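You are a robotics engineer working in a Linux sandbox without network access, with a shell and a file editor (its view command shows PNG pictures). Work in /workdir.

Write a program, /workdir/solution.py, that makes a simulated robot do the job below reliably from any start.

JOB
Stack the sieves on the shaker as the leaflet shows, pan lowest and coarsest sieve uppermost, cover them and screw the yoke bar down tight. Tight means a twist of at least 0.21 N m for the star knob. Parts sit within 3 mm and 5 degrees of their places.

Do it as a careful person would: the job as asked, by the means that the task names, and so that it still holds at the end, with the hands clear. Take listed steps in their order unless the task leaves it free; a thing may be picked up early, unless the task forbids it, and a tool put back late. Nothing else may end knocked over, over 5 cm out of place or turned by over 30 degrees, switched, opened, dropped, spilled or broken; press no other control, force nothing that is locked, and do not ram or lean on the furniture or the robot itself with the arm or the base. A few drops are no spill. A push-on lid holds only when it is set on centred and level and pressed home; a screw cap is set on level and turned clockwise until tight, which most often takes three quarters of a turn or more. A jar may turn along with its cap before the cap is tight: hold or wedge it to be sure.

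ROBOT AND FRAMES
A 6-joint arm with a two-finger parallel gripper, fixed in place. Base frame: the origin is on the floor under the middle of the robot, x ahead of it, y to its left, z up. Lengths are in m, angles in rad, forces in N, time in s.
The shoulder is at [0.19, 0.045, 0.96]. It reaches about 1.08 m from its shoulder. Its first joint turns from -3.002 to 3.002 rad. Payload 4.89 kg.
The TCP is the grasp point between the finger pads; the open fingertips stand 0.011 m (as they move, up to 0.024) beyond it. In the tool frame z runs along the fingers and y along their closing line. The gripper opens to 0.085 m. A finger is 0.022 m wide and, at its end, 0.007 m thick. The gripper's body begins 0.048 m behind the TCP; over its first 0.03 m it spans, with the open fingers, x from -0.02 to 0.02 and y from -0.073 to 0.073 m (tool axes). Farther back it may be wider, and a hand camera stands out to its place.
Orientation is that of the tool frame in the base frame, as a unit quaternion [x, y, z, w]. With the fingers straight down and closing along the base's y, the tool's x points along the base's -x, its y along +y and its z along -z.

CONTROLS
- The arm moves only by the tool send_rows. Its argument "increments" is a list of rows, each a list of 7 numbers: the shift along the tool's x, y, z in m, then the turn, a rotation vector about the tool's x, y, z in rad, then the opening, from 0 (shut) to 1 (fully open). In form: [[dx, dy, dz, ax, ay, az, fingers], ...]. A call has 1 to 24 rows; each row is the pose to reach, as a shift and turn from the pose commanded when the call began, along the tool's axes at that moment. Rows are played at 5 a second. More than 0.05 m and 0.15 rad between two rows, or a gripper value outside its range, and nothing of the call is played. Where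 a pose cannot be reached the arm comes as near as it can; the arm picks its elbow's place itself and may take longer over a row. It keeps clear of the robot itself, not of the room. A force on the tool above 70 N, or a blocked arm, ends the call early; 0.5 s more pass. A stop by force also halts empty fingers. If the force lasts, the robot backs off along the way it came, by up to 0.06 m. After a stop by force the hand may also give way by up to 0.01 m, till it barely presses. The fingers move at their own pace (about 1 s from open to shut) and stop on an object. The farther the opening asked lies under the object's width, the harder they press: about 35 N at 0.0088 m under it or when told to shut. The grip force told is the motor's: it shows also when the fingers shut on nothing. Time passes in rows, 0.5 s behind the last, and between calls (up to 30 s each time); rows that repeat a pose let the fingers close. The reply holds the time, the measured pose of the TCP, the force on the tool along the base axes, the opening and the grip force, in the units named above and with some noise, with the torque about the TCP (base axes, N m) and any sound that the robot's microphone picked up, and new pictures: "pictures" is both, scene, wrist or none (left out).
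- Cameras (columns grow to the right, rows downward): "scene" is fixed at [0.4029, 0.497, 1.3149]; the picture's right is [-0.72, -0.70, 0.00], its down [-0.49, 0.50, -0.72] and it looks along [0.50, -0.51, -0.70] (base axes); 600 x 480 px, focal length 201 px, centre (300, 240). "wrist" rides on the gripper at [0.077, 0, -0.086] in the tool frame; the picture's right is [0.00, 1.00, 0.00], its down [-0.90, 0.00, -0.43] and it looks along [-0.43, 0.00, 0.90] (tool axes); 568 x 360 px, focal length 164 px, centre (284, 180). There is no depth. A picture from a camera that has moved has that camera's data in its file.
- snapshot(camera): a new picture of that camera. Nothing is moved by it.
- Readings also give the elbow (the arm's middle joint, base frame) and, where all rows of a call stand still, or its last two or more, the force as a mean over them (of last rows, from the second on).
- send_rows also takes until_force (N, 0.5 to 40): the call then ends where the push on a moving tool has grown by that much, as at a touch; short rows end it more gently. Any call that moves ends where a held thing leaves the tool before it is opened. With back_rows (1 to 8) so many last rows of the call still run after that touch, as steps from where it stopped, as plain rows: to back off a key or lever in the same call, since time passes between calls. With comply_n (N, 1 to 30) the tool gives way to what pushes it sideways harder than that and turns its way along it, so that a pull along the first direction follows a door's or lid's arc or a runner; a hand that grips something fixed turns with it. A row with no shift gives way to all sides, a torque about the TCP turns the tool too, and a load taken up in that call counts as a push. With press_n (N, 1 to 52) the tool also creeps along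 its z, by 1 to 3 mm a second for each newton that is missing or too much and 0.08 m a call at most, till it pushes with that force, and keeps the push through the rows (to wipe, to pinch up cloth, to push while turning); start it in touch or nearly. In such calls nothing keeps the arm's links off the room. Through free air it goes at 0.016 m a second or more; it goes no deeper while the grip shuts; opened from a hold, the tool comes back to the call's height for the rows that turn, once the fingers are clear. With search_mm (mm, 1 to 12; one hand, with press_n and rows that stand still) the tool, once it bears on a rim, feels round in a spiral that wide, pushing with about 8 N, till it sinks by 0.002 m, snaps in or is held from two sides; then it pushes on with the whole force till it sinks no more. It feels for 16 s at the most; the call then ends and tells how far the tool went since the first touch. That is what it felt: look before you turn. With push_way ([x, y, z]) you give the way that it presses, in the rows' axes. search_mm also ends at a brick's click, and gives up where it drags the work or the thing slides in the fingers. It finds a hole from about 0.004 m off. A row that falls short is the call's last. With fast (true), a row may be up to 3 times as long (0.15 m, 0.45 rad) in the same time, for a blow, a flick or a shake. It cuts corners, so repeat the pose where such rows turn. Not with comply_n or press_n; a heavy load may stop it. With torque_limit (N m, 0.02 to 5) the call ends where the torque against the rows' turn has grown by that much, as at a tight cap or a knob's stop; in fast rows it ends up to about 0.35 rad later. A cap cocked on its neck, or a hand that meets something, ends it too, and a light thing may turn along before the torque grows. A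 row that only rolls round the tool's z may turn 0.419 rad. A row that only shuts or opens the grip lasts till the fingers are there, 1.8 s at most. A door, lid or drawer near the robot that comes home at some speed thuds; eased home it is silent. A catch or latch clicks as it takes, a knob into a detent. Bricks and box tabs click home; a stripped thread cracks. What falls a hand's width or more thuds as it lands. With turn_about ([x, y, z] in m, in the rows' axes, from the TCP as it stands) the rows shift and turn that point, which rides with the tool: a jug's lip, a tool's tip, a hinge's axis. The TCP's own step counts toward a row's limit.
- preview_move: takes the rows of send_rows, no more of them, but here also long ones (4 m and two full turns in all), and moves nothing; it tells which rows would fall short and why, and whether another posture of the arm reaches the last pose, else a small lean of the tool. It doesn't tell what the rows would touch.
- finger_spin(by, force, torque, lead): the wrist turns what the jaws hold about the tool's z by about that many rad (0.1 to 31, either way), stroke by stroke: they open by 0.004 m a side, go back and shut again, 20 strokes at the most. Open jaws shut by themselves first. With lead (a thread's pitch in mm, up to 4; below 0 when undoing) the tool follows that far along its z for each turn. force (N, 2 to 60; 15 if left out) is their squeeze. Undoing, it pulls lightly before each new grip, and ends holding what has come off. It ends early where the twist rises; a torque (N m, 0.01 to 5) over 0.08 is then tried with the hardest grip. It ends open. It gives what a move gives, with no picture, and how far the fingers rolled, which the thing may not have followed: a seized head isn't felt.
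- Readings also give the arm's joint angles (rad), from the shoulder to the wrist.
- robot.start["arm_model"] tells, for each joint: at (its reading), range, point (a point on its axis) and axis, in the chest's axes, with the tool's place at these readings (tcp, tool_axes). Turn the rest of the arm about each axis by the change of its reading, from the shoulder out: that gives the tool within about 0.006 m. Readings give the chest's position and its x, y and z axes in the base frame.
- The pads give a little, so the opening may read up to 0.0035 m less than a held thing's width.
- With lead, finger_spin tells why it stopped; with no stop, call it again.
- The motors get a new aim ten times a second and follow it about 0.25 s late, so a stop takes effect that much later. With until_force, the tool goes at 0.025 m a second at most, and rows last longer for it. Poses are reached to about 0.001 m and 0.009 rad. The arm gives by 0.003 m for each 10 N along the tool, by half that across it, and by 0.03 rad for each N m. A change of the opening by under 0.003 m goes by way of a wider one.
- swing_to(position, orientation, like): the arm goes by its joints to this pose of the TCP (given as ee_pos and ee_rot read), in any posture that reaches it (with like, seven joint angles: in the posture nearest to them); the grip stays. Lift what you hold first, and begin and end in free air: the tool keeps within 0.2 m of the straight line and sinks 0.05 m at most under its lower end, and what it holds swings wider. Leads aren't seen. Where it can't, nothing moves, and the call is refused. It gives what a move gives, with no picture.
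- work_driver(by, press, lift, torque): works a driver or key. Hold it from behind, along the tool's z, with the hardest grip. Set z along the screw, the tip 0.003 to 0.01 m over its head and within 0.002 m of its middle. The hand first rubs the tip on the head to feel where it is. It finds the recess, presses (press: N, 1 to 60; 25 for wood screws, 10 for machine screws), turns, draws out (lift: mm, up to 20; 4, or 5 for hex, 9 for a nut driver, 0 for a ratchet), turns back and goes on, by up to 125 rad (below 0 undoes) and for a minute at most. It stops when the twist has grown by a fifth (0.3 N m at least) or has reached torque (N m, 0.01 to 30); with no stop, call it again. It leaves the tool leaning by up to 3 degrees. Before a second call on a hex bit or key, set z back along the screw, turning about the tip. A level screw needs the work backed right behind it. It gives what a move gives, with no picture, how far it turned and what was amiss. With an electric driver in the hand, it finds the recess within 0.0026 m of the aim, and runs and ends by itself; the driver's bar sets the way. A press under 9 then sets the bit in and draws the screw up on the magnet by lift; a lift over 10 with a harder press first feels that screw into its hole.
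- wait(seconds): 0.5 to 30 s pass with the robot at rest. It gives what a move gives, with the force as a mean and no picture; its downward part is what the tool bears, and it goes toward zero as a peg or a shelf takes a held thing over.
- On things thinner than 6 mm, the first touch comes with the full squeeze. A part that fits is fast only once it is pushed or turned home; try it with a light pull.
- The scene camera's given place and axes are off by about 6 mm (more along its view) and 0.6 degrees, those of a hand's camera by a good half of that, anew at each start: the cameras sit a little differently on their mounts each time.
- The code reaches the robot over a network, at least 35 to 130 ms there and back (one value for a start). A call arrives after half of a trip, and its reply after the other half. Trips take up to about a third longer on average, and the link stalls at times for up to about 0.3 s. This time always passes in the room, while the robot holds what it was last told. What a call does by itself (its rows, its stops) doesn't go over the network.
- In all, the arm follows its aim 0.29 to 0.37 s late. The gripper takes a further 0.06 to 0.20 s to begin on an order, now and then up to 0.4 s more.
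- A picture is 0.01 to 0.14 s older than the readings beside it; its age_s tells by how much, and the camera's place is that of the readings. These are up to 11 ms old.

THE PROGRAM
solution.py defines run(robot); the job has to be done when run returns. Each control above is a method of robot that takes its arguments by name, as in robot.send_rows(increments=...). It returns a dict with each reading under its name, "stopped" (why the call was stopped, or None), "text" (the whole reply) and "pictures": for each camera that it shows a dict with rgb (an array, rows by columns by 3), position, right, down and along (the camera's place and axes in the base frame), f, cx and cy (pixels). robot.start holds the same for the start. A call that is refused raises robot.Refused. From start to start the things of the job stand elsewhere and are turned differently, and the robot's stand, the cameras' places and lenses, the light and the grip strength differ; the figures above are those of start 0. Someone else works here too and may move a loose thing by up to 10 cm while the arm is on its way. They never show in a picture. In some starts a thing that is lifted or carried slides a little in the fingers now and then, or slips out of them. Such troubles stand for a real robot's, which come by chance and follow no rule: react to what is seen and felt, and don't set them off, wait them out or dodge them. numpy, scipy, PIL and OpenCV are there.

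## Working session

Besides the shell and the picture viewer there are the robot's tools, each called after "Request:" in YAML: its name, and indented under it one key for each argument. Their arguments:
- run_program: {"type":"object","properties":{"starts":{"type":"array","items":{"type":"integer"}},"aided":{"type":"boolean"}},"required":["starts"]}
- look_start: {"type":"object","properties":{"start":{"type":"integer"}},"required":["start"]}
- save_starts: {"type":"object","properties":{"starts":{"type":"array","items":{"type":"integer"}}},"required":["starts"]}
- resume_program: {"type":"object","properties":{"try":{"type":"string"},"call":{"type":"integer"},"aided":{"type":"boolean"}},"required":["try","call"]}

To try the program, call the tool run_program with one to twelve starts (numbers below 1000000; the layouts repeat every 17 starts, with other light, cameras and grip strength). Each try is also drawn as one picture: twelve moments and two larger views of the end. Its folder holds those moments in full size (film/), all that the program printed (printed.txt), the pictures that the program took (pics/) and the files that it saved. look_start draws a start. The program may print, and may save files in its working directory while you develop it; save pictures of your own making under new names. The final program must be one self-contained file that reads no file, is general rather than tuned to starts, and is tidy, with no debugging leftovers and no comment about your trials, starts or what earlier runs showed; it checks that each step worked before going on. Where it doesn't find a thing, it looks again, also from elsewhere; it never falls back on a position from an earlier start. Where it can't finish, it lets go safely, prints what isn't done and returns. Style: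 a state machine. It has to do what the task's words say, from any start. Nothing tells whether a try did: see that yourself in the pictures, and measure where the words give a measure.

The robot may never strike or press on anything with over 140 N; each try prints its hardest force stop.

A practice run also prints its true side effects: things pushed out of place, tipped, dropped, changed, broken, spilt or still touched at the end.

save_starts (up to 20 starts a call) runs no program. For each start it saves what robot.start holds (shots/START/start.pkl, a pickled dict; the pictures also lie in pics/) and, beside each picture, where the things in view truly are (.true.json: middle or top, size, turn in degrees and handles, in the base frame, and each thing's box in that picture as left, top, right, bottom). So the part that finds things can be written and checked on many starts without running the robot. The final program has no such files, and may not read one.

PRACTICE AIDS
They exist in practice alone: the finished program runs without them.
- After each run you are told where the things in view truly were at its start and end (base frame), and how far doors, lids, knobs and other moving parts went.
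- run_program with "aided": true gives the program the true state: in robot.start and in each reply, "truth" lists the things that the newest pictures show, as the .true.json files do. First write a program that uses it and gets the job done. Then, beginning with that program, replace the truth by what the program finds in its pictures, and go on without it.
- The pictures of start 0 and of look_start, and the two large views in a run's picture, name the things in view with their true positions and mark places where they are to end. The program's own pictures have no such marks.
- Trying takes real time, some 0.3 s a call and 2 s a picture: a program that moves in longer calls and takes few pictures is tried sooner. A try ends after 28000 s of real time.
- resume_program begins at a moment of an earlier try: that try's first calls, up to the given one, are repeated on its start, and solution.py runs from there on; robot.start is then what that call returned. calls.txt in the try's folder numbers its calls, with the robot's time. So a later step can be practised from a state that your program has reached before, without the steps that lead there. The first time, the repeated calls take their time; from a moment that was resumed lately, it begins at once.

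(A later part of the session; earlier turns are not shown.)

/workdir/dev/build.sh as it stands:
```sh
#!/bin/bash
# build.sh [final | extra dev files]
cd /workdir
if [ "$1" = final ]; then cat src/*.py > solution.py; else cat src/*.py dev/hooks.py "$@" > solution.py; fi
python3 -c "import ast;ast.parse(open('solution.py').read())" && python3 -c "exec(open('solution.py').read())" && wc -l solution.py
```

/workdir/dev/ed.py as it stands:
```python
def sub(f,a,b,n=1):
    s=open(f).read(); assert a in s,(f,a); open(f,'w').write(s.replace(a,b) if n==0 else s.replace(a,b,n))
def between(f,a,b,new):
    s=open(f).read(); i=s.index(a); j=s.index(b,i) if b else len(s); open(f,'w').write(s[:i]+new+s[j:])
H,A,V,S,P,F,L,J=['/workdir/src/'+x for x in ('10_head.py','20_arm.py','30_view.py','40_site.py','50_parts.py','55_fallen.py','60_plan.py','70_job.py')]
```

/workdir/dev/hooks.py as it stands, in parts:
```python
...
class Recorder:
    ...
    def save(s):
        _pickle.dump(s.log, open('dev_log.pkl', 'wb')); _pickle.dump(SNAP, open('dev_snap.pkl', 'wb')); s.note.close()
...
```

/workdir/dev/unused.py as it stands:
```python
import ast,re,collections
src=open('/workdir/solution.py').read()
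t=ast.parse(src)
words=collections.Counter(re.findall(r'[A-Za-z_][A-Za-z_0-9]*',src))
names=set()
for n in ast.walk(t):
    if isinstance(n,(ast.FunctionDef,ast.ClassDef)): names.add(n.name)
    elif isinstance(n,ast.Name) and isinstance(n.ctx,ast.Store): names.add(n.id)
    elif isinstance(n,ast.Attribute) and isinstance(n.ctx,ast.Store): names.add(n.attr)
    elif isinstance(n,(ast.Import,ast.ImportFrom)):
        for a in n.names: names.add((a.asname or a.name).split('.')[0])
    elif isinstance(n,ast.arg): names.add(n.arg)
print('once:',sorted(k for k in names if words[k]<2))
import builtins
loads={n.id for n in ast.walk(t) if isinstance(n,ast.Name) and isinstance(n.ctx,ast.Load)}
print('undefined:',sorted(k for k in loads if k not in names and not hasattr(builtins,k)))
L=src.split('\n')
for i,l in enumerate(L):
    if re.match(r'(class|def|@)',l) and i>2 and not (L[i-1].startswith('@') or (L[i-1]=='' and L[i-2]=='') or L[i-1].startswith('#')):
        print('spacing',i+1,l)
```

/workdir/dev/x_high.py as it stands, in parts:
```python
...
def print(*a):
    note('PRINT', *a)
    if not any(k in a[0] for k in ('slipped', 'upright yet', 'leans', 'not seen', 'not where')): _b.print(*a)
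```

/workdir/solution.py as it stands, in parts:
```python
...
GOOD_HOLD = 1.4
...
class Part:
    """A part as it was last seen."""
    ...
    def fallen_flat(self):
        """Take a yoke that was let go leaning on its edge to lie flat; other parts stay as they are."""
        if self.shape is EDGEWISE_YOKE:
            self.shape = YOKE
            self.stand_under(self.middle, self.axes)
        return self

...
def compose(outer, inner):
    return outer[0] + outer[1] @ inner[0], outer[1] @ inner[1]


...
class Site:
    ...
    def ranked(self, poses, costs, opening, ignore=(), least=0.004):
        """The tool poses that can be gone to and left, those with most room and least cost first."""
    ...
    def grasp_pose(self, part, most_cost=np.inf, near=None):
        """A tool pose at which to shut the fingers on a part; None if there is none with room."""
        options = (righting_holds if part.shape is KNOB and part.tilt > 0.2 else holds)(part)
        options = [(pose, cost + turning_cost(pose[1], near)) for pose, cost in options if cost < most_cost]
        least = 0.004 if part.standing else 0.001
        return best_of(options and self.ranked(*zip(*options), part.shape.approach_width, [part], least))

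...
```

```bash
cd /workdir && cat src/60_plan.py
```

```text
def hand_spheres(opening):
    """Spheres (x, y, z, radius) round the gripper and its camera, in the tool frame."""
    half, tip = opening / 2, fingertip_depth(opening)
    spheres = [(0.0, 0.0, z, 0.04) for z in (-0.105, -0.14, -0.175, -0.21)]
    spheres += [(0.083, 0.0, -0.10, 0.03), (0.05, 0.0, -0.12, 0.025)]
    for side in (1, -1):
        spheres += [(x, side * (half + 0.004), tip - back, 0.006) for x in (-0.006, 0.006) for back in (0.005, 0.018)]
        spheres += [(0.0, side * (half + 0.014), tip - 0.045, 0.018), (0.0, side * (0.4 * half + 0.038), -0.07, 0.02)]
    return np.array(spheres)


def part_spheres(shape, pose):
    """Spheres that outline a part."""
    if shape.length:
        radius = 0.01
        points = np.outer(np.linspace(-0.07, 0.07, 9), [1.0, 0.0, 0.0]) + UP * radius
    else:
        radius = 0.006
        points = np.vstack([circle(shape.radius - radius, z, 16)[0] for z in (radius, shape.height - radius)])
    return np.c_[pose[0] + points @ pose[1].T, np.full(len(points), radius)]


def compose(outer, inner):
    return outer[0] + outer[1] @ inner[0], outer[1] @ inner[1]


def inverse(pose):
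    return -pose[0] @ pose[1], pose[1].T


def raised(pose, height):
    return pose[0] + UP * height, pose[1]


def backed(pose, distance):
    """A tool pose drawn back along the fingers."""
    return pose[0] - pose[1][:, 2] * distance, pose[1]


def by_the_ends(held_axes):
    """Whether a part lies with its axis along the closing line."""
    return abs(held_axes[1, 2]) > 0.9


def set_down_axes(shape, held_axes):
    """Tool axes that stand a held part upright, or else lay it on its side, as far as the hand can pitch.

    A yoke that is held edgewise is leant so far that it falls flat when it is let go, and a knob that is held by
    its ends stays on its rim.
    """
    if shape is EDGEWISE_YOKE:
        return rotation([TIPPING_ANGLE, 0.0, 0.0]) @ held_axes.T
    if by_the_ends(held_axes):
        return hand_down(0.0)
    pitch = wrap(np.arctan2(held_axes[0, 2], -held_axes[2, 2]) - 0.25) + 0.25
    if LEAST_PITCH - 0.1 < pitch < MOST_PITCH + 0.1:
        return held_axes.T
    reached = np.clip(pitch - np.sign(pitch) * np.pi / 2, LEAST_PITCH, MOST_PITCH)
    return held_axes.T @ rotation([0.0, reached - pitch, 0.0])


def holds(part):
    """Tool poses at which the fingers can be shut on a part from its upper side, with their costs."""
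    shape = part.shape
    yaws = (0.0, np.pi) if shape.length else np.radians(np.arange(0, 360, 10))
    rolls = np.radians((0, 6, -6, 12, -12) if shape.length else (0,))
    for yaw, pitch, roll in itertools.product(yaws, np.radians(np.arange(-30, 51, 10)), rolls):
        upright, axes = hand_down(yaw), hand_down(yaw) @ rotation([roll, pitch, 0.0])
        place = upright @ (shape.grip * [1.0, 1.0, -1.0]) - at_height(PINCH_DEPTH * axes[:, 2], 0.0)
        place, axes = compose(part.pose, (place + UP * (0.005 * min(abs(pitch), 0.5) + 0.02 * abs(roll)), axes))
        if LEAST_PITCH - 0.1 < np.arctan2(axes[2, 0], -axes[2, 2]) < MOST_PITCH + 0.1 and abs(axes[2, 1]) < 0.5:
            yield (place, axes), 1.5 * bool(pitch or roll) + abs(pitch) + 2 * (pitch > 0.6) + 3 * abs(axes[2, 1])


def righting_holds(knob):
    """Tool poses that pinch a toppled knob; the further they can right it, the less they cost.

    It is taken across its head, or else by its ends, which only serves to fetch it out into the open.
    """
    floor, axis = lowest_point(KNOB, knob.pose), knob.axes[:, 2]
    pinches = [(knob.axes @ unit(yaw), knob.place + axis * KNOB_HEAD_Z, KNOB.width)
               for yaw in np.radians(np.arange(0, 360, 10))]
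    pinches += [(side * axis, knob.middle, KNOB.height) for side in (1, -1)]
    for (closing, middle, width), pitch in itertools.product(pinches, np.linspace(LEAST_PITCH, MOST_PITCH, 7)):
        if abs(closing[2]) > 0.15:
            continue
        axes = np.stack([np.cross(UP, closing), closing, closing * closing[2] - UP], axis=1)
        axes = axes / np.linalg.norm(axes, axis=0) @ rotation([0.0, pitch, 0.0])
        held, tip = axes.T @ knob.axes, fingertip_depth(width)
        tilt_left = np.arccos(np.clip((set_down_axes(KNOB, held) @ held)[2, 2], -1.0, 1.0))
        cost = 4 * tilt_left + abs(pitch) + 5 * abs(closing[2]) + 2 * by_the_ends(held)
        best_aside = -0.0055 * np.sign(pitch) * (middle[2] - floor < 0.008)
        for aside in (best_aside, 0.007, -0.007):
            place = middle - axes @ [aside, 0.0, tip - 0.004]
            lowest = place[2] + tip * axes[2, 2] - 0.011 * abs(axes[2, 0])
            yield (place + UP * max(floor + 0.0015 - lowest, 0.0), axes), cost + 300 * abs(aside - best_aside)


def best_of(options):
    return options[0] if options else None


def turning_cost(axes, near):
    """Favours tool axes like the given ones, if any are given."""
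    return 0.0 if near is None else 2.0 * np.linalg.norm(axes - near)


@dataclass
class Site:
    """What stands on the bench, and ways of the arm between it."""
    kinematics: Kinematics
    shaker: Shaker
    leaflet: Leaflet
    loose: list = field(default_factory=list)
    fitted: list = field(default_factory=list)
    link_radius: float = 0.054

    def solids(self, over=BENCH_Z):
        """Corners of the solids that may hide what lies at a height."""
        solids = [self.leaflet.corners(), self.shaker.corners()]
        for part in self.fitted:
            spheres = part_spheres(part.shape, part.pose)
            solids.append(np.vstack([spheres[:, :3] + spheres[:, 3:] * way for way in lattice(1.2, 1)[::2]]))
        return [corners for corners in solids if corners[:, 2].max() > over]

    def on_bench(self, points):
        """Whether places lie over the part of the bench that the arm works on."""
        across, back, _ = np.moveaxis((points - self.shaker.centre) @ self.shaker.axes, -1, 0)
        return (np.abs(across) < 0.6) & (back > -0.2) & (back < 0.4) & (self.kinematics.radius(points) < 1.08)

    def distance(self, points, ignore=()):
        across, back, z = np.moveaxis((points - self.shaker.centre) @ self.shaker.axes, -1, 0)
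        gaps = [beyond(np.abs(across) - HOUSING[0] / 2, np.abs(back) - HOUSING[1] / 2, z - PLATE_Z - 0.004),
                beyond(np.hypot(np.abs(across) - ROD_OFFSET, back) - 0.008, z - ROD_TOP),
                self.leaflet.distance(points)]
        return np.min(gaps + [part.distance(points) for part in self.loose + self.fitted if part not in ignore], axis=0)

    def clearance(self, places, axes, spheres, ignore=()):
        """For each tool pose, the least gap between the arm and the room; -1 where it is out of reach."""
        (wrist, knuckle, end, elbow), _, _ = self.kinematics.solve(places, axes)
        links = [wrist, (wrist + knuckle) / 2, knuckle, (knuckle + end) / 2, end]
        links += [end + share * (elbow - end) for share in (-0.1, *np.linspace(0.15, 1.0, 7))]
        points = np.concatenate([places[:, None] + spheres[:, :3] @ np.swapaxes(axes, 1, 2), np.stack(links, 1)], 1)
        radii = np.r_[spheres[:, 3], np.full(len(links), self.link_radius)]
        over_bench = np.where(radii > 0.015, points[..., 2] - BENCH_Z, 1.0)
        gaps = np.minimum(self.distance(points, ignore), over_bench) - radii
        return np.where(self.kinematics.reachable(places, axes), gaps.min(axis=1), -1.0)

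    def ranked(self, poses, costs, opening, ignore=(), least=0.004):
        """The tool poses that can be gone to and left, those with most room and least cost first."""
        places, axes = (np.array([pose[i] for pose in poses]) for i in (0, 1))
        offsets = [0.0] + [share * HOVER * way for share in (0.33, 0.67, 1.0) for way in (UP, -axes[:, :, 2])]
        gaps = np.min([self.clearance(places + offset, axes, hand_spheres(opening), ignore) for offset in offsets], 0)
        _, spare, roll = self.kinematics.solve(places + UP * HOVER, axes)
        merit = np.minimum(gaps, 0.03) / 0.03 + 0.5 * np.minimum(spare, 0.04) / 0.04 - 0.02 * roll ** 2 - costs
        return [poses[i] for i in np.argsort(-merit) if gaps[i] >= least]

    def entry_room(self, poses):
        """For tool poses over the shaker, the least gap on the level way to them from the front."""
        places, axes = (np.array([pose[i] for pose in poses]) for i in (0, 1))
        return np.min([self.clearance(places + distance * unit(self.shaker.front), axes, hand_spheres(0.03))
                       for distance in np.arange(0.0, 0.13, 0.02)], axis=0)

    def grasp_pose(self, part, most_cost=np.inf, near=None):
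        """A tool pose at which to shut the fingers on a part; None if there is none with room."""
        options = (righting_holds if part.shape is KNOB and part.tilt > 0.2 else holds)(part)
        options = [(pose, cost + turning_cost(pose[1], near)) for pose, cost in options if cost < most_cost]
        least = 0.004 if part.standing else 0.001
        return best_of(options and self.ranked(*zip(*options), part.shape.approach_width, [part], least))

    def set_down_pose(self, part, grip, near, taken):
        """A tool pose that puts a held part on the bench nearby, so that it can be taken again with a good hold.

        The places that are known to be taken are given a wide berth.
        """
        shape = part.shape
        turned = [rotation(UP * yaw) @ set_down_axes(shape, grip[1]) for yaw in np.radians(np.arange(0, 360, 20))]
        costs = [0.1 * turning_cost(axes, near) for axes in turned]
        foot_z = BENCH_Z - lowest_point(shape, (np.zeros(3), turned[0] @ grip[1]))
        spots = np.array([self.shaker.point(across, back, foot_z) for across in np.arange(-0.44, 0.45, 0.02)
                          for back in np.arange(-0.12, 0.11, 0.02)])
        room = self.distance(spots, [part]) - max(shape.radius, shape.length / 2)
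        merit = 3 * np.minimum(room, 0.05) - np.linalg.norm(spots - part.place, axis=1)
        reach = self.kinematics.radius(spots)
        usable = (room > 0.025) & (reach > 0.46) & (reach < 0.84)
        for place in taken:
            usable &= np.linalg.norm(spots - place, axis=1) > 0.16
        without_part = replace(self, loose=[other for other in self.loose if other is not part])
        for spot in spots[usable][np.argsort(-merit[usable])]:
            poses = [(spot - axes @ grip[0], axes) for axes in turned]
            for tool in self.ranked(poses, costs, shape.approach_width, [part], 0.012)[:5]:
                if without_part.grasp_pose(Part(shape, *compose(tool, grip)).fallen_flat(), GOOD_HOLD):
                    return tool
        return None

    def view_poses(self, place, height, count):
        """Rings of tool poses over a place, evenly spread in yaw, as places and axes."""
        turns = np.radians(np.arange(0, 360 // count, 15))[:, None] + np.arange(count) * 2 * np.pi / count
        axes = np.array([[hand_down(yaw) for yaw in ring] for ring in turns])
        places = [self.kinematics.within_reach(place + UP * height, axes[0, 0])] * turns.size
        return np.reshape(places, (*turns.shape, 3)), axes

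    def view_room(self, place, height, count):
        """The least clearance of each ring of view poses."""
        places, axes = self.view_poses(place, height, count)
        gaps = self.clearance(places.reshape(-1, 3), axes.reshape(-1, 3, 3), hand_spheres(FULL_OPENING))
        return np.minimum(gaps.reshape(-1, count).min(axis=1), 0.02)

    def vantage(self, place, height, count):
        """The place itself, or else the nearest one beside it that has room for a ring of views at a height."""
        spots = [place] + [place + distance * unit(angle) for distance in (0.03, 0.055, 0.08)
                           for angle in np.radians(np.arange(0, 360, 30))]
        return next((spot for spot in spots if self.view_room(spot, height, count).max() > 0.012), place)

    def viewpoints(self, place, height, count):
        """The lowest ring of view poses that has room, in the order in which the wrist passes them."""
        for height in np.arange(height, TRAVEL_Z + 0.05 - place[2], 0.02):
            room = self.view_room(place, height, count)
            if room.max() > 0.012:
                places, axes = (ring[np.argmax(room)] for ring in self.view_poses(place, height, count))
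                return [(places[i], axes[i]) for i in np.argsort(self.kinematics.solve(places, axes)[2])]
        return []

    def unexplained(self, views, grid, shape):
        """Places on the bench or the shaker at which the views show something like the shape that is not known."""
        if shape.length:
            return [bar.middle for bar in Mosaic(views, grid, self.solids()).find(EDGEWISE_YOKE, 3, 0.2)
                    if self.on_bench(bar.place)]
        found = []
        for floor in (BENCH_Z, PLATE_Z):
            points = grid.points(floor + shape.height / 2)
            score = Mosaic(views, grid, self.solids(floor)).heaps(shape, points[0, 0, 2] - BENCH_Z)
            score *= self.on_bench(points) & (self.shaker.covers(points) == (floor > BENCH_Z))
            for part in self.loose + self.fitted:
                score *= part.distance(points) > 0.5 * shape.radius
            while score.max() > 0.35:
                found.append((score.max(), points[peak(score)]))
                score[np.linalg.norm(points - found[-1][1], axis=-1) < 2.5 * shape.radius] = 0.0
        return [place for _, place in sorted(found, key=lambda heap: -heap[0])]

    def detours(self, start, goal, laden):
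        """Lists of places to pass on the way, the better ones first. A load is kept low for as long as it can be."""
        shaker, low = self.shaker, start[2]
        ways_round = [[]] + [[shaker.point(across, back, low)] for back in (-0.14, 0.0) for across in (0.24, -0.24)]
        if laden and goal[2] > low + 0.01:
            feet = [at_height(goal + distance * unit(shaker.front), low) for distance in (0.14, 0.19)]
            if goal[2] > ROD_TOP + 0.03:
                side = np.sign((start - shaker.centre) @ shaker.axes[:, 0])
                feet = [shaker.point(side * across, 0.0, low) for across in (0.18, 0.24)] + feet
            for foot, way in itertools.product(feet, ways_round):
                yield way + [foot, at_height(foot, goal[2])]
        elif laden:
            for way in ways_round:
                yield way + [at_height(goal, low)]
        yield []
        for z in (BENCH_Z + 0.16, TRAVEL_Z, TRAVEL_Z + 0.06):
            z = max(z, start[2], goal[2])
            yield [at_height(start, z), at_height(goal, z)]
            yield [at_height(start, z), shaker.point(0.0, -0.15, z), at_height(goal, z)]

    def route(self, start, goal, spheres, laden=False, ignore=()):
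        """Tool poses along a way that keeps clear of everything known; None if there is none."""
        ends = self.clearance(*(np.array([start[i], goal[i]]) for i in (0, 1)), spheres, ignore)
        wanted, best = min(0.025, 0.8 * ends.min()), (min(0.003, ends[0] - 0.001), None)
        for stops in self.detours(start[0], goal[0], laden):
            for turning_leg in range(len(stops) + 1):
                turned = [goal[1] if i >= turning_leg else start[1] for i in range(len(stops))]
                poses = [start, *((self.kinematics.within_reach(*stop), stop[1]) for stop in zip(stops, turned)), goal]
                legs = [self.kinematics.between(a, b, 0.012) for a, b in zip(poses, poses[1:])]
                gap = self.clearance(*map(np.concatenate, zip(*legs)), spheres, ignore).min()
                if gap > best[0]:
                    best = (gap, poses)
                if best[0] >= wanted and best[1]:
                    break
            else:
                continue
            break
        if best[1] is None:
            return None
        legs = [self.kinematics.between(a, b, 0.03 if laden else 0.04) for a, b in zip(best[1], best[1][1:])]
        return tuple(map(np.concatenate, zip(*legs)))
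```

```bash
cd /workdir && python3 - <<'E'
exec(open('/workdir/dev/ed.py').read())
sub(L,'''        usable = (room > 0.025) & (reach > 0.46) & (reach < 0.84)
''','''        usable = (room > 0.015) & (reach > 0.46) & (reach < 0.84)
''')
sub(L,'''        for spot in spots[usable][np.argsort(-merit[usable])]:
            poses = [(spot - axes @ grip[0], axes) for axes in turned]
            for tool in self.ranked(poses, costs, shape.approach_width, [part], 0.012)[:5]:
                if without_part.grasp_pose(Part(shape, *compose(tool, grip)).fallen_flat(), GOOD_HOLD):
                    return tool
        return None
''','''        for least_room, least_gap, most_cost in ((0.025, 0.012, GOOD_HOLD), (0.015, 0.005, np.inf)):
            free = usable & (room > least_room)
            for spot in spots[free][np.argsort(-merit[free])]:
                poses = [(spot - axes @ grip[0], axes) for axes in turned]
                for tool in self.ranked(poses, costs, shape.approach_width, [part], least_gap)[:5]:
                    if without_part.grasp_pose(Part(shape, *compose(tool, grip)).fallen_flat(), most_cost):
                        return tool
        return None
''')
sub(L,'''        The places that are known to be taken are given a wide berth.
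''','''        The places that are known to be taken are given a wide berth. On a crowded bench any hold will do.
''')
E
dev/build.sh final && python3 dev/unused.py; awk 'length>120' solution.py | head; cp solution.py keep/solution_044.py; cp -r src keep/src_044
```

```text
2036 solution.py
once: ['adjust', 'approach', 'carry', 'choose', 'examine', 'finish', 'give_up', 'inspect', 'search', 'seat', 'set_down', 'survey', 'tighten']
undefined: []
```

Request:
run_program:
  starts: [300,301,302,303,304,305,306,307,308,309,310,311]

```text
start 300: the program ran to its end; ended at 866 s after 239 calls; force stops 0; side effects: none; picture: runs/044_start300/film.png
truly, at the start (base frame, m): catch pan middle [0.896, -0.214, 0.757], turned 89.0 degrees; dust sieve middle [0.585, 0.404, 0.757], turned 17.0 degrees; sand sieve middle [0.891, 0.147, 0.757], turned 24.0 degrees; grit sieve middle [0.371, 0.403, 0.757], turned -130.0 degrees; gravel sieve middle [0.59, 0.015, 0.757], turned -147.0 degrees; sieve cover middle [0.478, 0.297, 0.755], turned -120.0 degrees; yoke bar middle [0.866, -0.071, 0.748], turned -155.0 degrees; star knob middle [0.79, 0.291, 0.749], turned -160.0 degrees; star knob middle [0.487, 0.533, 0.749], turned -166.0 degrees
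truly, at the end (base frame, m): catch pan middle [0.67, 0.175, 0.81], turned -132.0 degrees; dust sieve middle [0.671, 0.175, 0.835], turned 114.0 degrees; sand sieve middle [0.671, 0.175, 0.86], turned 149.0 degrees; grit sieve middle [0.671, 0.175, 0.885], turned 130.0 degrees; gravel sieve middle [0.671, 0.175, 0.91], turned 162.0 degrees; sieve cover middle [0.671, 0.176, 0.934], turned -160.0 degrees; yoke bar middle [0.67, 0.175, 0.958], turned 135.0 degrees; star knob middle [0.714, 0.132, 0.975], turned -161.0 degrees; star knob middle [0.626, 0.219, 0.975], turned 144.0 degrees; leaflet middle [0.963, 0.341, 0.873], turned -43.0 degrees
star knob: the hand leans too much to fit it

start 301: the program ran to its end; ended at 1008 s after 303 calls; force stops 0; side effects: none; picture: runs/044_start301/film.png
truly, at the start (base frame, m): catch pan middle [0.849, -0.282, 0.757], turned -156.0 degrees; dust sieve middle [0.572, -0.019, 0.757], turned -74.0 degrees; sand sieve middle [0.872, -0.046, 0.757], turned -75.0 degrees; grit sieve middle [0.435, 0.402, 0.757], turned -30.0 degrees; gravel sieve middle [0.741, -0.154, 0.757], turned 133.0 degrees; sieve cover middle [0.413, 0.2, 0.755], turned 145.0 degrees; yoke bar middle [0.944, -0.176, 0.748], turned 174.0 degrees; star knob middle [0.499, 0.325, 0.749], turned 10.0 degrees; star knob middle [0.642, 0.303, 0.749], turned -175.0 degrees
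truly, at the end (base frame, m): catch pan middle [0.67, 0.104, 0.81], turned -40.0 degrees; dust sieve middle [0.67, 0.104, 0.835], turned 25.0 degrees; sand sieve middle [0.67, 0.103, 0.86], turned 58.0 degrees; grit sieve middle [0.669, 0.103, 0.885], turned -129.0 degrees; gravel sieve middle [0.67, 0.104, 0.91], turned 115.0 degrees; sieve cover middle [0.67, 0.104, 0.934], turned 116.0 degrees; yoke bar middle [0.669, 0.104, 0.958], turned 135.0 degrees; star knob middle [0.626, 0.148, 0.975], turned -30.0 degrees; star knob middle [0.714, 0.061, 0.975], turned 137.0 degrees; leaflet middle [0.965, 0.264, 0.873], turned -40.0 degrees
pan: it is not seen standing there
yoke bar: it slipped out of the fingers
yoke bar: it is not seen standing there
yoke bar: it slipped out of the fingers
star knob: the hand leans too much to fit it

start 302: the program ran to its end; ended at 864 s after 230 calls; force stops 0; side effects: none; picture: runs/044_start302/film.png
truly, at the start (base frame, m): catch pan middle [0.76, -0.105, 0.757], turned 115.0 degrees; dust sieve middle [0.399, 0.374, 0.757], turned -161.0 degrees; sand sieve middle [0.624, -0.038, 0.757], turned 98.0 degrees; grit sieve middle [0.472, 0.535, 0.757], turned -35.0 degrees; gravel sieve middle [0.484, 0.007, 0.757], turned 165.0 degrees; sieve cover middle [0.266, 0.315, 0.755], turned 112.0 degrees; yoke bar middle [0.824, 0.043, 0.748], turned -32.0 degrees; star knob middle [0.27, 0.519, 0.749], turned 141.0 degrees; star knob middle [0.311, 0.468, 0.749], turned 125.0 degrees
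truly, at the end (base frame, m): catch pan middle [0.529, 0.175, 0.81], turned -106.0 degrees; dust sieve middle [0.529, 0.174, 0.835], turned -77.0 degrees; sand sieve middle [0.528, 0.174, 0.86], turned -131.0 degrees; grit sieve middle [0.528, 0.174, 0.885], turned -135.0 degrees; gravel sieve middle [0.528, 0.174, 0.91], turned 94.0 degrees; sieve cover middle [0.528, 0.174, 0.934], turned 52.0 degrees; yoke bar middle [0.528, 0.175, 0.958], turned -45.0 degrees; star knob middle [0.485, 0.219, 0.975], turned 87.0 degrees; star knob middle [0.573, 0.132, 0.975], turned -9.0 degrees; leaflet middle [0.779, 0.408, 0.873], turned -54.0 degrees

start 303: the program ran to its end; ended at 862 s after 228 calls; force stops 0; side effects: none; picture: runs/044_start303/film.png
truly, at the start (base frame, m): catch pan middle [0.773, -0.239, 0.757], turned -147.0 degrees; dust sieve middle [0.29, 0.252, 0.757], turned 3.0 degrees; sand sieve middle [0.821, 0.024, 0.757], turned 140.0 degrees; grit sieve middle [0.492, -0.006, 0.757], turned -149.0 degrees; gravel sieve middle [0.976, -0.24, 0.757], turned -99.0 degrees; sieve cover middle [0.618, -0.128, 0.755], turned 17.0 degrees; yoke bar middle [0.893, -0.112, 0.748], turned -144.0 degrees; star knob middle [0.534, 0.213, 0.749], turned 96.0 degrees; star knob middle [0.401, 0.297, 0.749], turned 123.0 degrees
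truly, at the end (base frame, m): catch pan middle [0.635, 0.069, 0.81], turned 4.0 degrees; dust sieve middle [0.635, 0.068, 0.835], turned 95.0 degrees; sand sieve middle [0.635, 0.069, 0.86], turned -17.0 degrees; grit sieve middle [0.635, 0.069, 0.885], turned 119.0 degrees; gravel sieve middle [0.635, 0.069, 0.91], turned 151.0 degrees; sieve cover middle [0.635, 0.068, 0.934], turned 57.0 degrees; yoke bar middle [0.635, 0.069, 0.958], turned 135.0 degrees; star knob middle [0.679, 0.025, 0.975], turned 56.0 degrees; star knob middle [0.591, 0.113, 0.975], turned 84.0 degrees; leaflet middle [0.824, 0.329, 0.873], turned -50.0 degrees

start 304: the program ran to its end; ended at 873 s after 242 calls; force stops 0; side effects: none; picture: runs/044_start304/film.png
truly, at the start (base frame, m): catch pan middle [0.808, 0.075, 0.757], turned 65.0 degrees; dust sieve middle [0.412, 0.308, 0.757], turned -147.0 degrees; sand sieve middle [0.493, 0.042, 0.757], turned 82.0 degrees; grit sieve middle [0.486, 0.544, 0.757], turned -173.0 degrees; gravel sieve middle [0.665, -0.078, 0.757], turned -138.0 degrees; sieve cover middle [0.346, 0.143, 0.755], turned -12.0 degrees; yoke bar middle [0.864, -0.032, 0.748], turned -117.0 degrees; star knob middle [0.4, 0.425, 0.749], turned 174.0 degrees; star knob middle [0.652, 0.333, 0.749], turned -77.0 degrees
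truly, at the end (base frame, m): catch pan middle [0.599, 0.175, 0.81], turned -176.0 degrees; dust sieve middle [0.6, 0.175, 0.835], turned -51.0 degrees; sand sieve middle [0.6, 0.175, 0.86], turned -162.0 degrees; grit sieve middle [0.599, 0.175, 0.885], turned 86.0 degrees; gravel sieve middle [0.599, 0.174, 0.91], turned -157.0 degrees; sieve cover middle [0.599, 0.175, 0.934], turned -32.0 degrees; yoke bar middle [0.598, 0.175, 0.958], turned 135.0 degrees; star knob middle [0.556, 0.219, 0.975], turned 124.0 degrees; star knob middle [0.643, 0.132, 0.975], turned -8.0 degrees; leaflet middle [0.863, 0.368, 0.873], turned -36.0 degrees
star knob: the hand leans too much to fit it
star knob: it slipped out of the fingers

start 305: the program ran to its end; ended at 1456 s after 464 calls; force stops 0; side effects: none; picture: runs/044_start305/film.png
truly, at the start (base frame, m): catch pan middle [0.393, -0.583, 0.757], turned 178.0 degrees; dust sieve middle [0.535, -0.072, 0.757], turned -90.0 degrees; sand sieve middle [0.661, -0.492, 0.757], turned 29.0 degrees; grit sieve middle [0.425, 0.121, 0.757], turned -114.0 degrees; gravel sieve middle [0.368, -0.417, 0.757], turned -21.0 degrees; sieve cover middle [0.389, -0.234, 0.755], turned 131.0 degrees; yoke bar middle [0.506, -0.595, 0.748], turned -70.0 degrees; star knob middle [0.686, 0.014, 0.749], turned -122.0 degrees; star knob middle [0.692, -0.274, 0.749], turned 81.0 degrees
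truly, at the end (base frame, m): catch pan middle [0.548, -0.3, 0.81], turned -68.0 degrees; dust sieve middle [0.549, -0.301, 0.835], turned 10.0 degrees; sand sieve middle [0.549, -0.3, 0.86], turned 165.0 degrees; grit sieve middle [0.548, -0.3, 0.885], turned 142.0 degrees; gravel sieve middle [0.548, -0.299, 0.91], turned -56.0 degrees; sieve cover middle [0.548, -0.3, 0.934], turned 111.0 degrees; yoke bar middle [0.548, -0.3, 0.958], turned -91.0 degrees; star knob middle [0.548, -0.362, 0.975], turned -176.0 degrees; star knob middle [0.548, -0.238, 0.975], turned -143.0 degrees; leaflet middle [0.867, -0.399, 0.873], turned -89.0 degrees
cover: the fingers did not get hold of it
star knob: the hand leans too much to fit it
star knob: it slipped out of the fingers
star knob: it is not seen standing there
star knob: it is not where it was
star knob: it is not seen standing there
star knob: it is not upright yet
star knob: it slipped out of the fingers
star knob: it is not seen standing there
star knob: it is not where it was
star knob: it is not upright yet

start 306: the program ran to its end; ended at 1063 s after 315 calls; force stops 0; side effects: none; picture: runs/044_start306/film.png
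truly, at the start (base frame, m): catch pan middle [1.007, -0.261, 0.757], turned -133.0 degrees; dust sieve middle [0.507, 0.257, 0.757], turned -138.0 degrees; sand sieve middle [0.621, -0.176, 0.757], turned -120.0 degrees; grit sieve middle [0.572, 0.362, 0.757], turned -165.0 degrees; gravel sieve middle [0.869, -0.379, 0.757], turned -61.0 degrees; sieve cover middle [0.539, -0.06, 0.755], turned -42.0 degrees; yoke bar middle [0.796, -0.15, 0.748], turned 73.0 degrees; star knob middle [0.471, 0.165, 0.749], turned -11.0 degrees; star knob middle [0.357, 0.161, 0.749], turned 127.0 degrees
truly, at the end (base frame, m): catch pan middle [0.671, 0.034, 0.81], turned 3.0 degrees; dust sieve middle [0.671, 0.035, 0.835], turned -37.0 degrees; sand sieve middle [0.67, 0.035, 0.86], turned 22.0 degrees; grit sieve middle [0.671, 0.035, 0.885], turned 106.0 degrees; gravel sieve middle [0.671, 0.035, 0.91], turned -98.0 degrees; sieve cover middle [0.671, 0.036, 0.934], turned -62.0 degrees; yoke bar middle [0.671, 0.034, 0.958], turned 135.0 degrees; star knob middle [0.714, -0.01, 0.975], turned -51.0 degrees; star knob middle [0.626, 0.078, 0.975], turned 88.0 degrees; leaflet middle [0.887, 0.129, 0.873], turned -45.0 degrees
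pan: the hand leans too much to fit it
sand sieve: this is another sieve

start 307: the program ran to its end; ended at 896 s after 263 calls; force stops 0; side effects: none; picture: runs/044_start307/film.png
truly, at the start (base frame, m): catch pan middle [0.85, -0.13, 0.757], turned -96.0 degrees; dust sieve middle [0.473, 0.332, 0.757], turned -41.0 degrees; sand sieve middle [0.945, 0.036, 0.757], turned 54.0 degrees; grit sieve middle [0.304, 0.262, 0.757], turned -104.0 degrees; gravel sieve middle [0.581, 0.021, 0.757], turned -52.0 degrees; sieve cover middle [0.426, 0.204, 0.755], turned -121.0 degrees; yoke bar middle [0.744, 0.044, 0.748], turned 40.0 degrees; star knob middle [0.345, 0.357, 0.749], turned 25.0 degrees; star knob middle [0.38, 0.525, 0.749], turned -45.0 degrees
truly, at the end (base frame, m): catch pan middle [0.635, 0.211, 0.81], turned 5.0 degrees; dust sieve middle [0.636, 0.211, 0.835], turned 50.0 degrees; sand sieve middle [0.635, 0.211, 0.86], turned 164.0 degrees; grit sieve middle [0.635, 0.212, 0.885], turned 166.0 degrees; gravel sieve middle [0.635, 0.211, 0.91], turned -92.0 degrees; sieve cover middle [0.635, 0.211, 0.934], turned 170.0 degrees; yoke bar middle [0.635, 0.212, 0.958], turned -45.0 degrees; star knob middle [0.679, 0.167, 0.975], turned -32.0 degrees; star knob middle [0.591, 0.255, 0.975], turned -105.0 degrees; leaflet middle [0.736, 0.39, 0.873], turned -32.0 degrees
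cover: it slipped out of the fingers

start 308: the program ran to its end; ended at 825 s after 226 calls; force stops 0; side effects: none; picture: runs/044_start308/film.png
truly, at the start (base frame, m): catch pan middle [0.743, -0.264, 0.757], turned -56.0 degrees; dust sieve middle [0.622, 0.295, 0.757], turned 105.0 degrees; sand sieve middle [0.865, -0.049, 0.757], turned 39.0 degrees; grit sieve middle [0.398, 0.374, 0.757], turned -59.0 degrees; gravel sieve middle [0.682, -0.139, 0.757], turned -133.0 degrees; sieve cover middle [0.535, -0.063, 0.755], turned 25.0 degrees; yoke bar middle [0.952, -0.156, 0.748], turned -124.0 degrees; star knob middle [0.526, 0.201, 0.749], turned 24.0 degrees; star knob middle [0.484, 0.292, 0.749], turned -5.0 degrees
truly, at the end (base frame, m): catch pan middle [0.636, 0.069, 0.81], turned 96.0 degrees; dust sieve middle [0.636, 0.069, 0.835], turned -122.0 degrees; sand sieve middle [0.635, 0.07, 0.86], turned 168.0 degrees; grit sieve middle [0.635, 0.07, 0.885], turned -157.0 degrees; gravel sieve middle [0.635, 0.069, 0.91], turned -152.0 degrees; sieve cover middle [0.635, 0.069, 0.934], turned 25.0 degrees; yoke bar middle [0.635, 0.071, 0.958], turned 135.0 degrees; star knob middle [0.679, 0.025, 0.975], turned -3.0 degrees; star knob middle [0.591, 0.113, 0.975], turned -42.0 degrees; leaflet middle [0.857, 0.311, 0.873], turned -47.0 degrees

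start 309: the program ran to its end; ended at 883 s after 264 calls; force stops 0; side effects: none; picture: runs/044_start309/film.png
truly, at the start (base frame, m): catch pan middle [0.887, -0.302, 0.757], turned 2.0 degrees; dust sieve middle [0.354, 0.224, 0.757], turned 50.0 degrees; sand sieve middle [0.772, -0.111, 0.757], turned 170.0 degrees; grit sieve middle [0.416, 0.346, 0.757], turned 110.0 degrees; gravel sieve middle [0.606, -0.042, 0.757], turned 67.0 degrees; sieve cover middle [0.471, 0.073, 0.755], turned 62.0 degrees; yoke bar middle [0.817, 0.151, 0.748], turned -51.0 degrees; star knob middle [0.591, 0.321, 0.749], turned -80.0 degrees; star knob middle [0.514, 0.381, 0.749], turned -108.0 degrees
truly, at the end (base frame, m): catch pan middle [0.67, 0.105, 0.81], turned 131.0 degrees; dust sieve middle [0.67, 0.105, 0.835], turned 153.0 degrees; sand sieve middle [0.67, 0.106, 0.86], turned -49.0 degrees; grit sieve middle [0.671, 0.105, 0.885], turned 10.0 degrees; gravel sieve middle [0.67, 0.106, 0.91], turned -3.0 degrees; sieve cover middle [0.67, 0.106, 0.934], turned 52.0 degrees; yoke bar middle [0.671, 0.106, 0.958], turned -45.0 degrees; star knob middle [0.714, 0.061, 0.975], turned -131.0 degrees; star knob middle [0.626, 0.149, 0.975], turned -179.0 degrees; leaflet middle [0.893, 0.322, 0.873], turned -43.0 degrees
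grit sieve: it slipped out of the fingers
yoke bar: the hand leans too much to fit it
star knob: the hand leans too much to fit it

start 310: the program ran to its end; ended at 839 s after 239 calls; force stops 0; side effects: none; picture: runs/044_start310/film.png
truly, at the start (base frame, m): catch pan middle [1.031, -0.079, 0.757], turned -95.0 degrees; dust sieve middle [0.528, 0.287, 0.757], turned 158.0 degrees; sand sieve middle [0.547, -0.018, 0.757], turned 96.0 degrees; grit sieve middle [0.309, 0.259, 0.757], turned -156.0 degrees; gravel sieve middle [0.689, -0.085, 0.757], turned 112.0 degrees; sieve cover middle [0.421, 0.124, 0.755], turned 6.0 degrees; yoke bar middle [0.854, -0.082, 0.748], turned 47.0 degrees; star knob middle [0.422, 0.46, 0.749], turned 80.0 degrees; star knob middle [0.397, 0.398, 0.749], turned -26.0 degrees
truly, at the end (base frame, m): catch pan middle [0.634, 0.14, 0.81], turned 40.0 degrees; dust sieve middle [0.634, 0.14, 0.835], turned -98.0 degrees; sand sieve middle [0.634, 0.139, 0.86], turned -149.0 degrees; grit sieve middle [0.634, 0.139, 0.885], turned 115.0 degrees; gravel sieve middle [0.635, 0.139, 0.91], turned 92.0 degrees; sieve cover middle [0.634, 0.139, 0.934], turned -13.0 degrees; yoke bar middle [0.635, 0.139, 0.958], turned -45.0 degrees; star knob middle [0.591, 0.184, 0.975], turned 25.0 degrees; star knob middle [0.679, 0.096, 0.975], turned -94.0 degrees; leaflet middle [0.877, 0.257, 0.873], turned -54.0 degrees
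pan: the hand leans too much to fit it

start 311: the program ran to its end; ended at 970 s after 272 calls; force stops 0; side effects: none; picture: runs/044_start311/film.png
truly, at the start (base frame, m): catch pan middle [0.566, -0.085, 0.757], turned 139.0 degrees; dust sieve middle [0.219, 0.315, 0.757], turned -146.0 degrees; sand sieve middle [0.718, 0.103, 0.757], turned 54.0 degrees; grit sieve middle [0.353, 0.114, 0.757], turned 5.0 degrees; gravel sieve middle [0.456, -0.003, 0.757], turned 52.0 degrees; sieve cover middle [0.338, 0.442, 0.755], turned -32.0 degrees; yoke bar middle [0.796, -0.093, 0.748], turned -72.0 degrees; star knob middle [0.526, 0.346, 0.749], turned 76.0 degrees; star knob middle [0.472, 0.457, 0.749], turned -124.0 degrees
truly, at the end (base frame, m): catch pan middle [0.529, 0.176, 0.81], turned -83.0 degrees; dust sieve middle [0.529, 0.176, 0.835], turned -86.0 degrees; sand sieve middle [0.529, 0.175, 0.86], turned -117.0 degrees; grit sieve middle [0.529, 0.175, 0.885], turned -52.0 degrees; gravel sieve middle [0.528, 0.176, 0.91], turned 9.0 degrees; sieve cover middle [0.528, 0.176, 0.934], turned -93.0 degrees; yoke bar middle [0.529, 0.175, 0.958], turned -45.0 degrees; star knob middle [0.573, 0.132, 0.975], turned 107.0 degrees; star knob middle [0.485, 0.219, 0.975], turned -175.0 degrees; leaflet middle [0.804, 0.377, 0.873], turned -33.0 degrees
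dust sieve: the fingers did not get hold of it
star knob: the hand leans too much to fit it
```

```bash
cd /workdir && cmp solution.py keep/solution_044.py && echo same; ls runs/044_start305; for s in 300 301 302 303 304 305 306 307 308 309 310 311; do echo "== $s: $(grep -c . runs/044_start$s/calls.txt) calls; Not done: $(grep -c -E 'Not done|Cannot go on' runs/044_start$s/printed.txt)"; grep finger_spin runs/044_start$s/calls.txt | cut -c1-220; done | head -120
```

```text
same
calls.txt
film
film.png
pics
printed.txt
solution.py
== 300: 239 calls; Not done: 0
198 461.2 s finger_spin
200 527.6 s finger_spin
201 594.1 s finger_spin
202 617.6 s finger_spin
227 682.0 s finger_spin
229 750.3 s finger_spin
230 816.1 s finger_spin
231 840.0 s finger_spin
237 863.4 s finger_spin
== 301: 303 calls; Not done: 0
262 593.6 s finger_spin
264 662.7 s finger_spin
265 730.1 s finger_spin
266 754.2 s finger_spin
291 819.4 s finger_spin
293 888.5 s finger_spin
294 955.8 s finger_spin
295 980.5 s finger_spin
301 1005.0 s finger_spin
== 302: 230 calls; Not done: 0
189 456.0 s finger_spin
191 522.7 s finger_spin
192 589.8 s finger_spin
193 613.6 s finger_spin
218 680.0 s finger_spin
220 747.6 s finger_spin
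221 812.9 s finger_spin
222 837.0 s finger_spin
228 861.1 s finger_spin
== 303: 228 calls; Not done: 0
187 445.2 s finger_spin
189 516.4 s finger_spin
190 584.3 s finger_spin
191 609.4 s finger_spin
216 673.9 s finger_spin
218 743.1 s finger_spin
219 810.5 s finger_spin
220 834.9 s finger_spin
226 859.1 s finger_spin
== 304: 242 calls; Not done: 0
201 466.9 s finger_spin
203 533.6 s finger_spin
204 599.9 s finger_spin
205 623.9 s finger_spin
230 688.1 s finger_spin
232 755.2 s finger_spin
233 822.1 s finger_spin
234 846.1 s finger_spin
240 870.4 s finger_spin
== 305: 464 calls; Not done: 0
376 921.8 s finger_spin
378 990.9 s finger_spin
379 1057.6 s finger_spin
380 1083.0 s finger_spin
452 1268.7 s finger_spin
454 1337.1 s finger_spin
455 1403.8 s finger_spin
456 1428.7 s finger_spin
462 1452.7 s finger_spin
== 306: 315 calls; Not done: 0
274 653.8 s finger_spin
276 722.3 s finger_spin
277 788.5 s finger_spin
278 813.0 s finger_spin
303 878.3 s finger_spin
305 945.3 s finger_spin
306 1012.9 s finger_spin
307 1036.7 s finger_spin
313 1060.3 s finger_spin
== 307: 263 calls; Not done: 0
205 465.4 s finger_spin
207 532.6 s finger_spin
208 599.0 s finger_spin
209 622.6 s finger_spin
251 715.9 s finger_spin
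253 781.7 s finger_spin
254 845.7 s finger_spin
255 868.9 s finger_spin
261 892.8 s finger_spin
== 308: 226 calls; Not done: 0
186 423.9 s finger_spin
188 492.0 s finger_spin
189 557.6 s finger_spin
190 581.1 s finger_spin
214 642.6 s finger_spin
216 708.6 s finger_spin
217 775.8 s finger_spin
218 799.6 s finger_spin
224 822.6 s finger_spin
== 309: 264 calls; Not done: 0
223 488.1 s finger_spin
225 554.1 s finger_spin
226 617.5 s finger_spin
227 640.9 s finger_spin
252 704.6 s finger_spin
254 770.0 s finger_spin
255 834.0 s finger_spin
256 857.8 s finger_spin
262 879.6 s finger_spin
== 310: 239 calls; Not done: 0
198 442.2 s finger_spin
200 508.4 s finger_spin
201 573.2 s finger_spin
202 596.4 s finger_spin
227 659.5 s finger_spin
229 726.4 s finger_spin
230 789.7 s finger_spin
231 813.4 s finger_spin
237 836.4 s finger_spin
== 311: 272 calls; Not done: 0
232 569.1 s finger_spin
234 634.2 s finger_spin
235 698.1 s finger_spin
236 721.4 s finger_spin
260 788.5 s finger_spin
262 854.0 s finger_spin
263 919.3 s finger_spin
264 942.9 s finger_spin
270 967.2 s finger_spin
```

View /workdir/runs/044_start305/film.png

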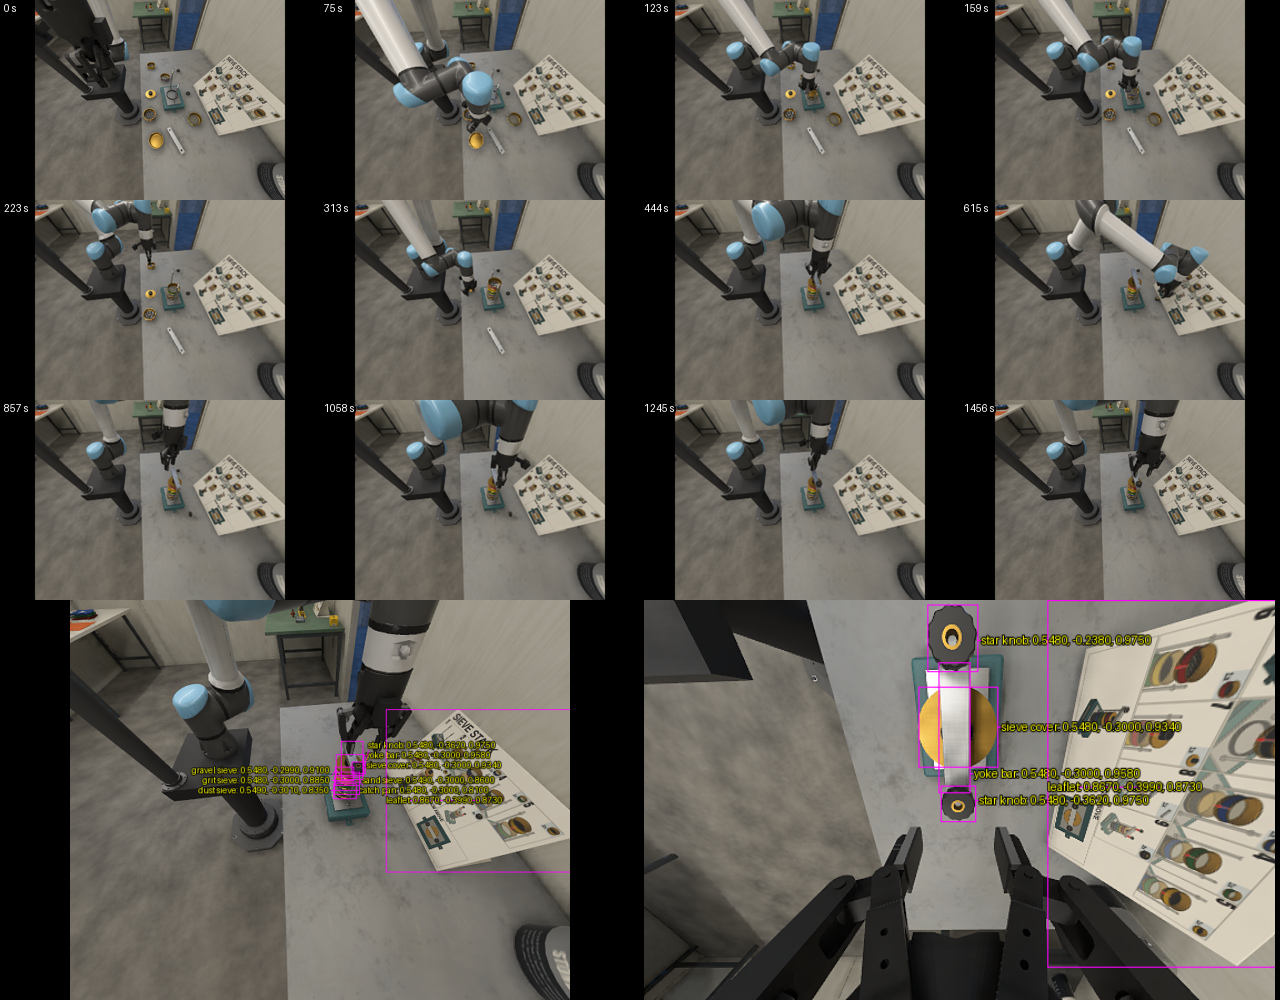

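```bash
cd /workdir && python3 - <<'E'
from PIL import Image, ImageDraw
sheet=Image.new('RGB',(4*420,3*320))
for i,s in enumerate(range(300,312)):
    im=Image.open(f'runs/044_start{s}/film.png').convert('RGB')
    w,h=im.size
    c=im.crop((w//2,600,w,h)).resize((420,320))
    ImageDraw.Draw(c).text((5,5),str(s),fill=(255,0,0))
    sheet.paste(c,((i%4)*420,(i//4)*320))
sheet.save('/tmp/ends.png')
E
grep -n -i -E "open\(|pickle|truth|\.save|imwrite|np\.load|json|debug|trial|todo|start [0-9]|earlier run|import " solution.py; grep -n "print(" solution.py; grep -n "TWIST" solution.py; head -20 solution.py; python3 -c "import ast;ast.parse(open('solution.py').read());print('ok')"; cmp solution.py runs/044_start311/solution.py && echo "same as tried"; grep -c "slipped" runs/044_start3*/printed.txt
```

```text
2:import itertools
3:from dataclasses import dataclass, field, replace
4:from enum import Enum, auto
6:import cv2
7:import numpy as np
8:from scipy.ndimage import gaussian_filter1d
9:from scipy.optimize import least_squares, linear_sum_assignment
10:from scipy.spatial.transform import Rotation
1535:                print(f"Cannot go on: {trouble}")
1544:        print(f"{self.step.name}: {trouble}")
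2021:        print("Not done:", ", ".join(f"fit the {step.name}" for step in self.steps) or "the last try of the knobs")
43:TWIST = 0.32
1786:            self.arm.spin(by=20.0, force=15.0, torque=TWIST, lead=THREAD_PITCH)
"""Stack the sieves on the shaker, cover them and screw the yoke bar down."""
import itertools
from dataclasses import dataclass, field, replace
from enum import Enum, auto

import cv2
import numpy as np
from scipy.ndimage import gaussian_filter1d
from scipy.optimize import least_squares, linear_sum_assignment
from scipy.spatial.transform import Rotation

UP = np.array([0.0, 0.0, 1.0])

# The workplace, in metres.
BENCH_Z = 0.74
HOUSING = (0.200, 0.150)
HOUSING_Z = BENCH_Z + 0.045
PLATE = (0.160, 0.100)
PLATE_Z = BENCH_Z + 0.054
RING_RADIUS = 0.0396
ok
same as tried
runs/044_start300/printed.txt:0
runs/044_start301/printed.txt:2
runs/044_start302/printed.txt:0
runs/044_start303/printed.txt:0
runs/044_start304/printed.txt:1
runs/044_start305/printed.txt:2
runs/044_start306/printed.txt:0
runs/044_start307/printed.txt:1
runs/044_start308/printed.txt:0
runs/044_start309/printed.txt:1
runs/044_start310/printed.txt:0
runs/044_start311/printed.txt:0
```

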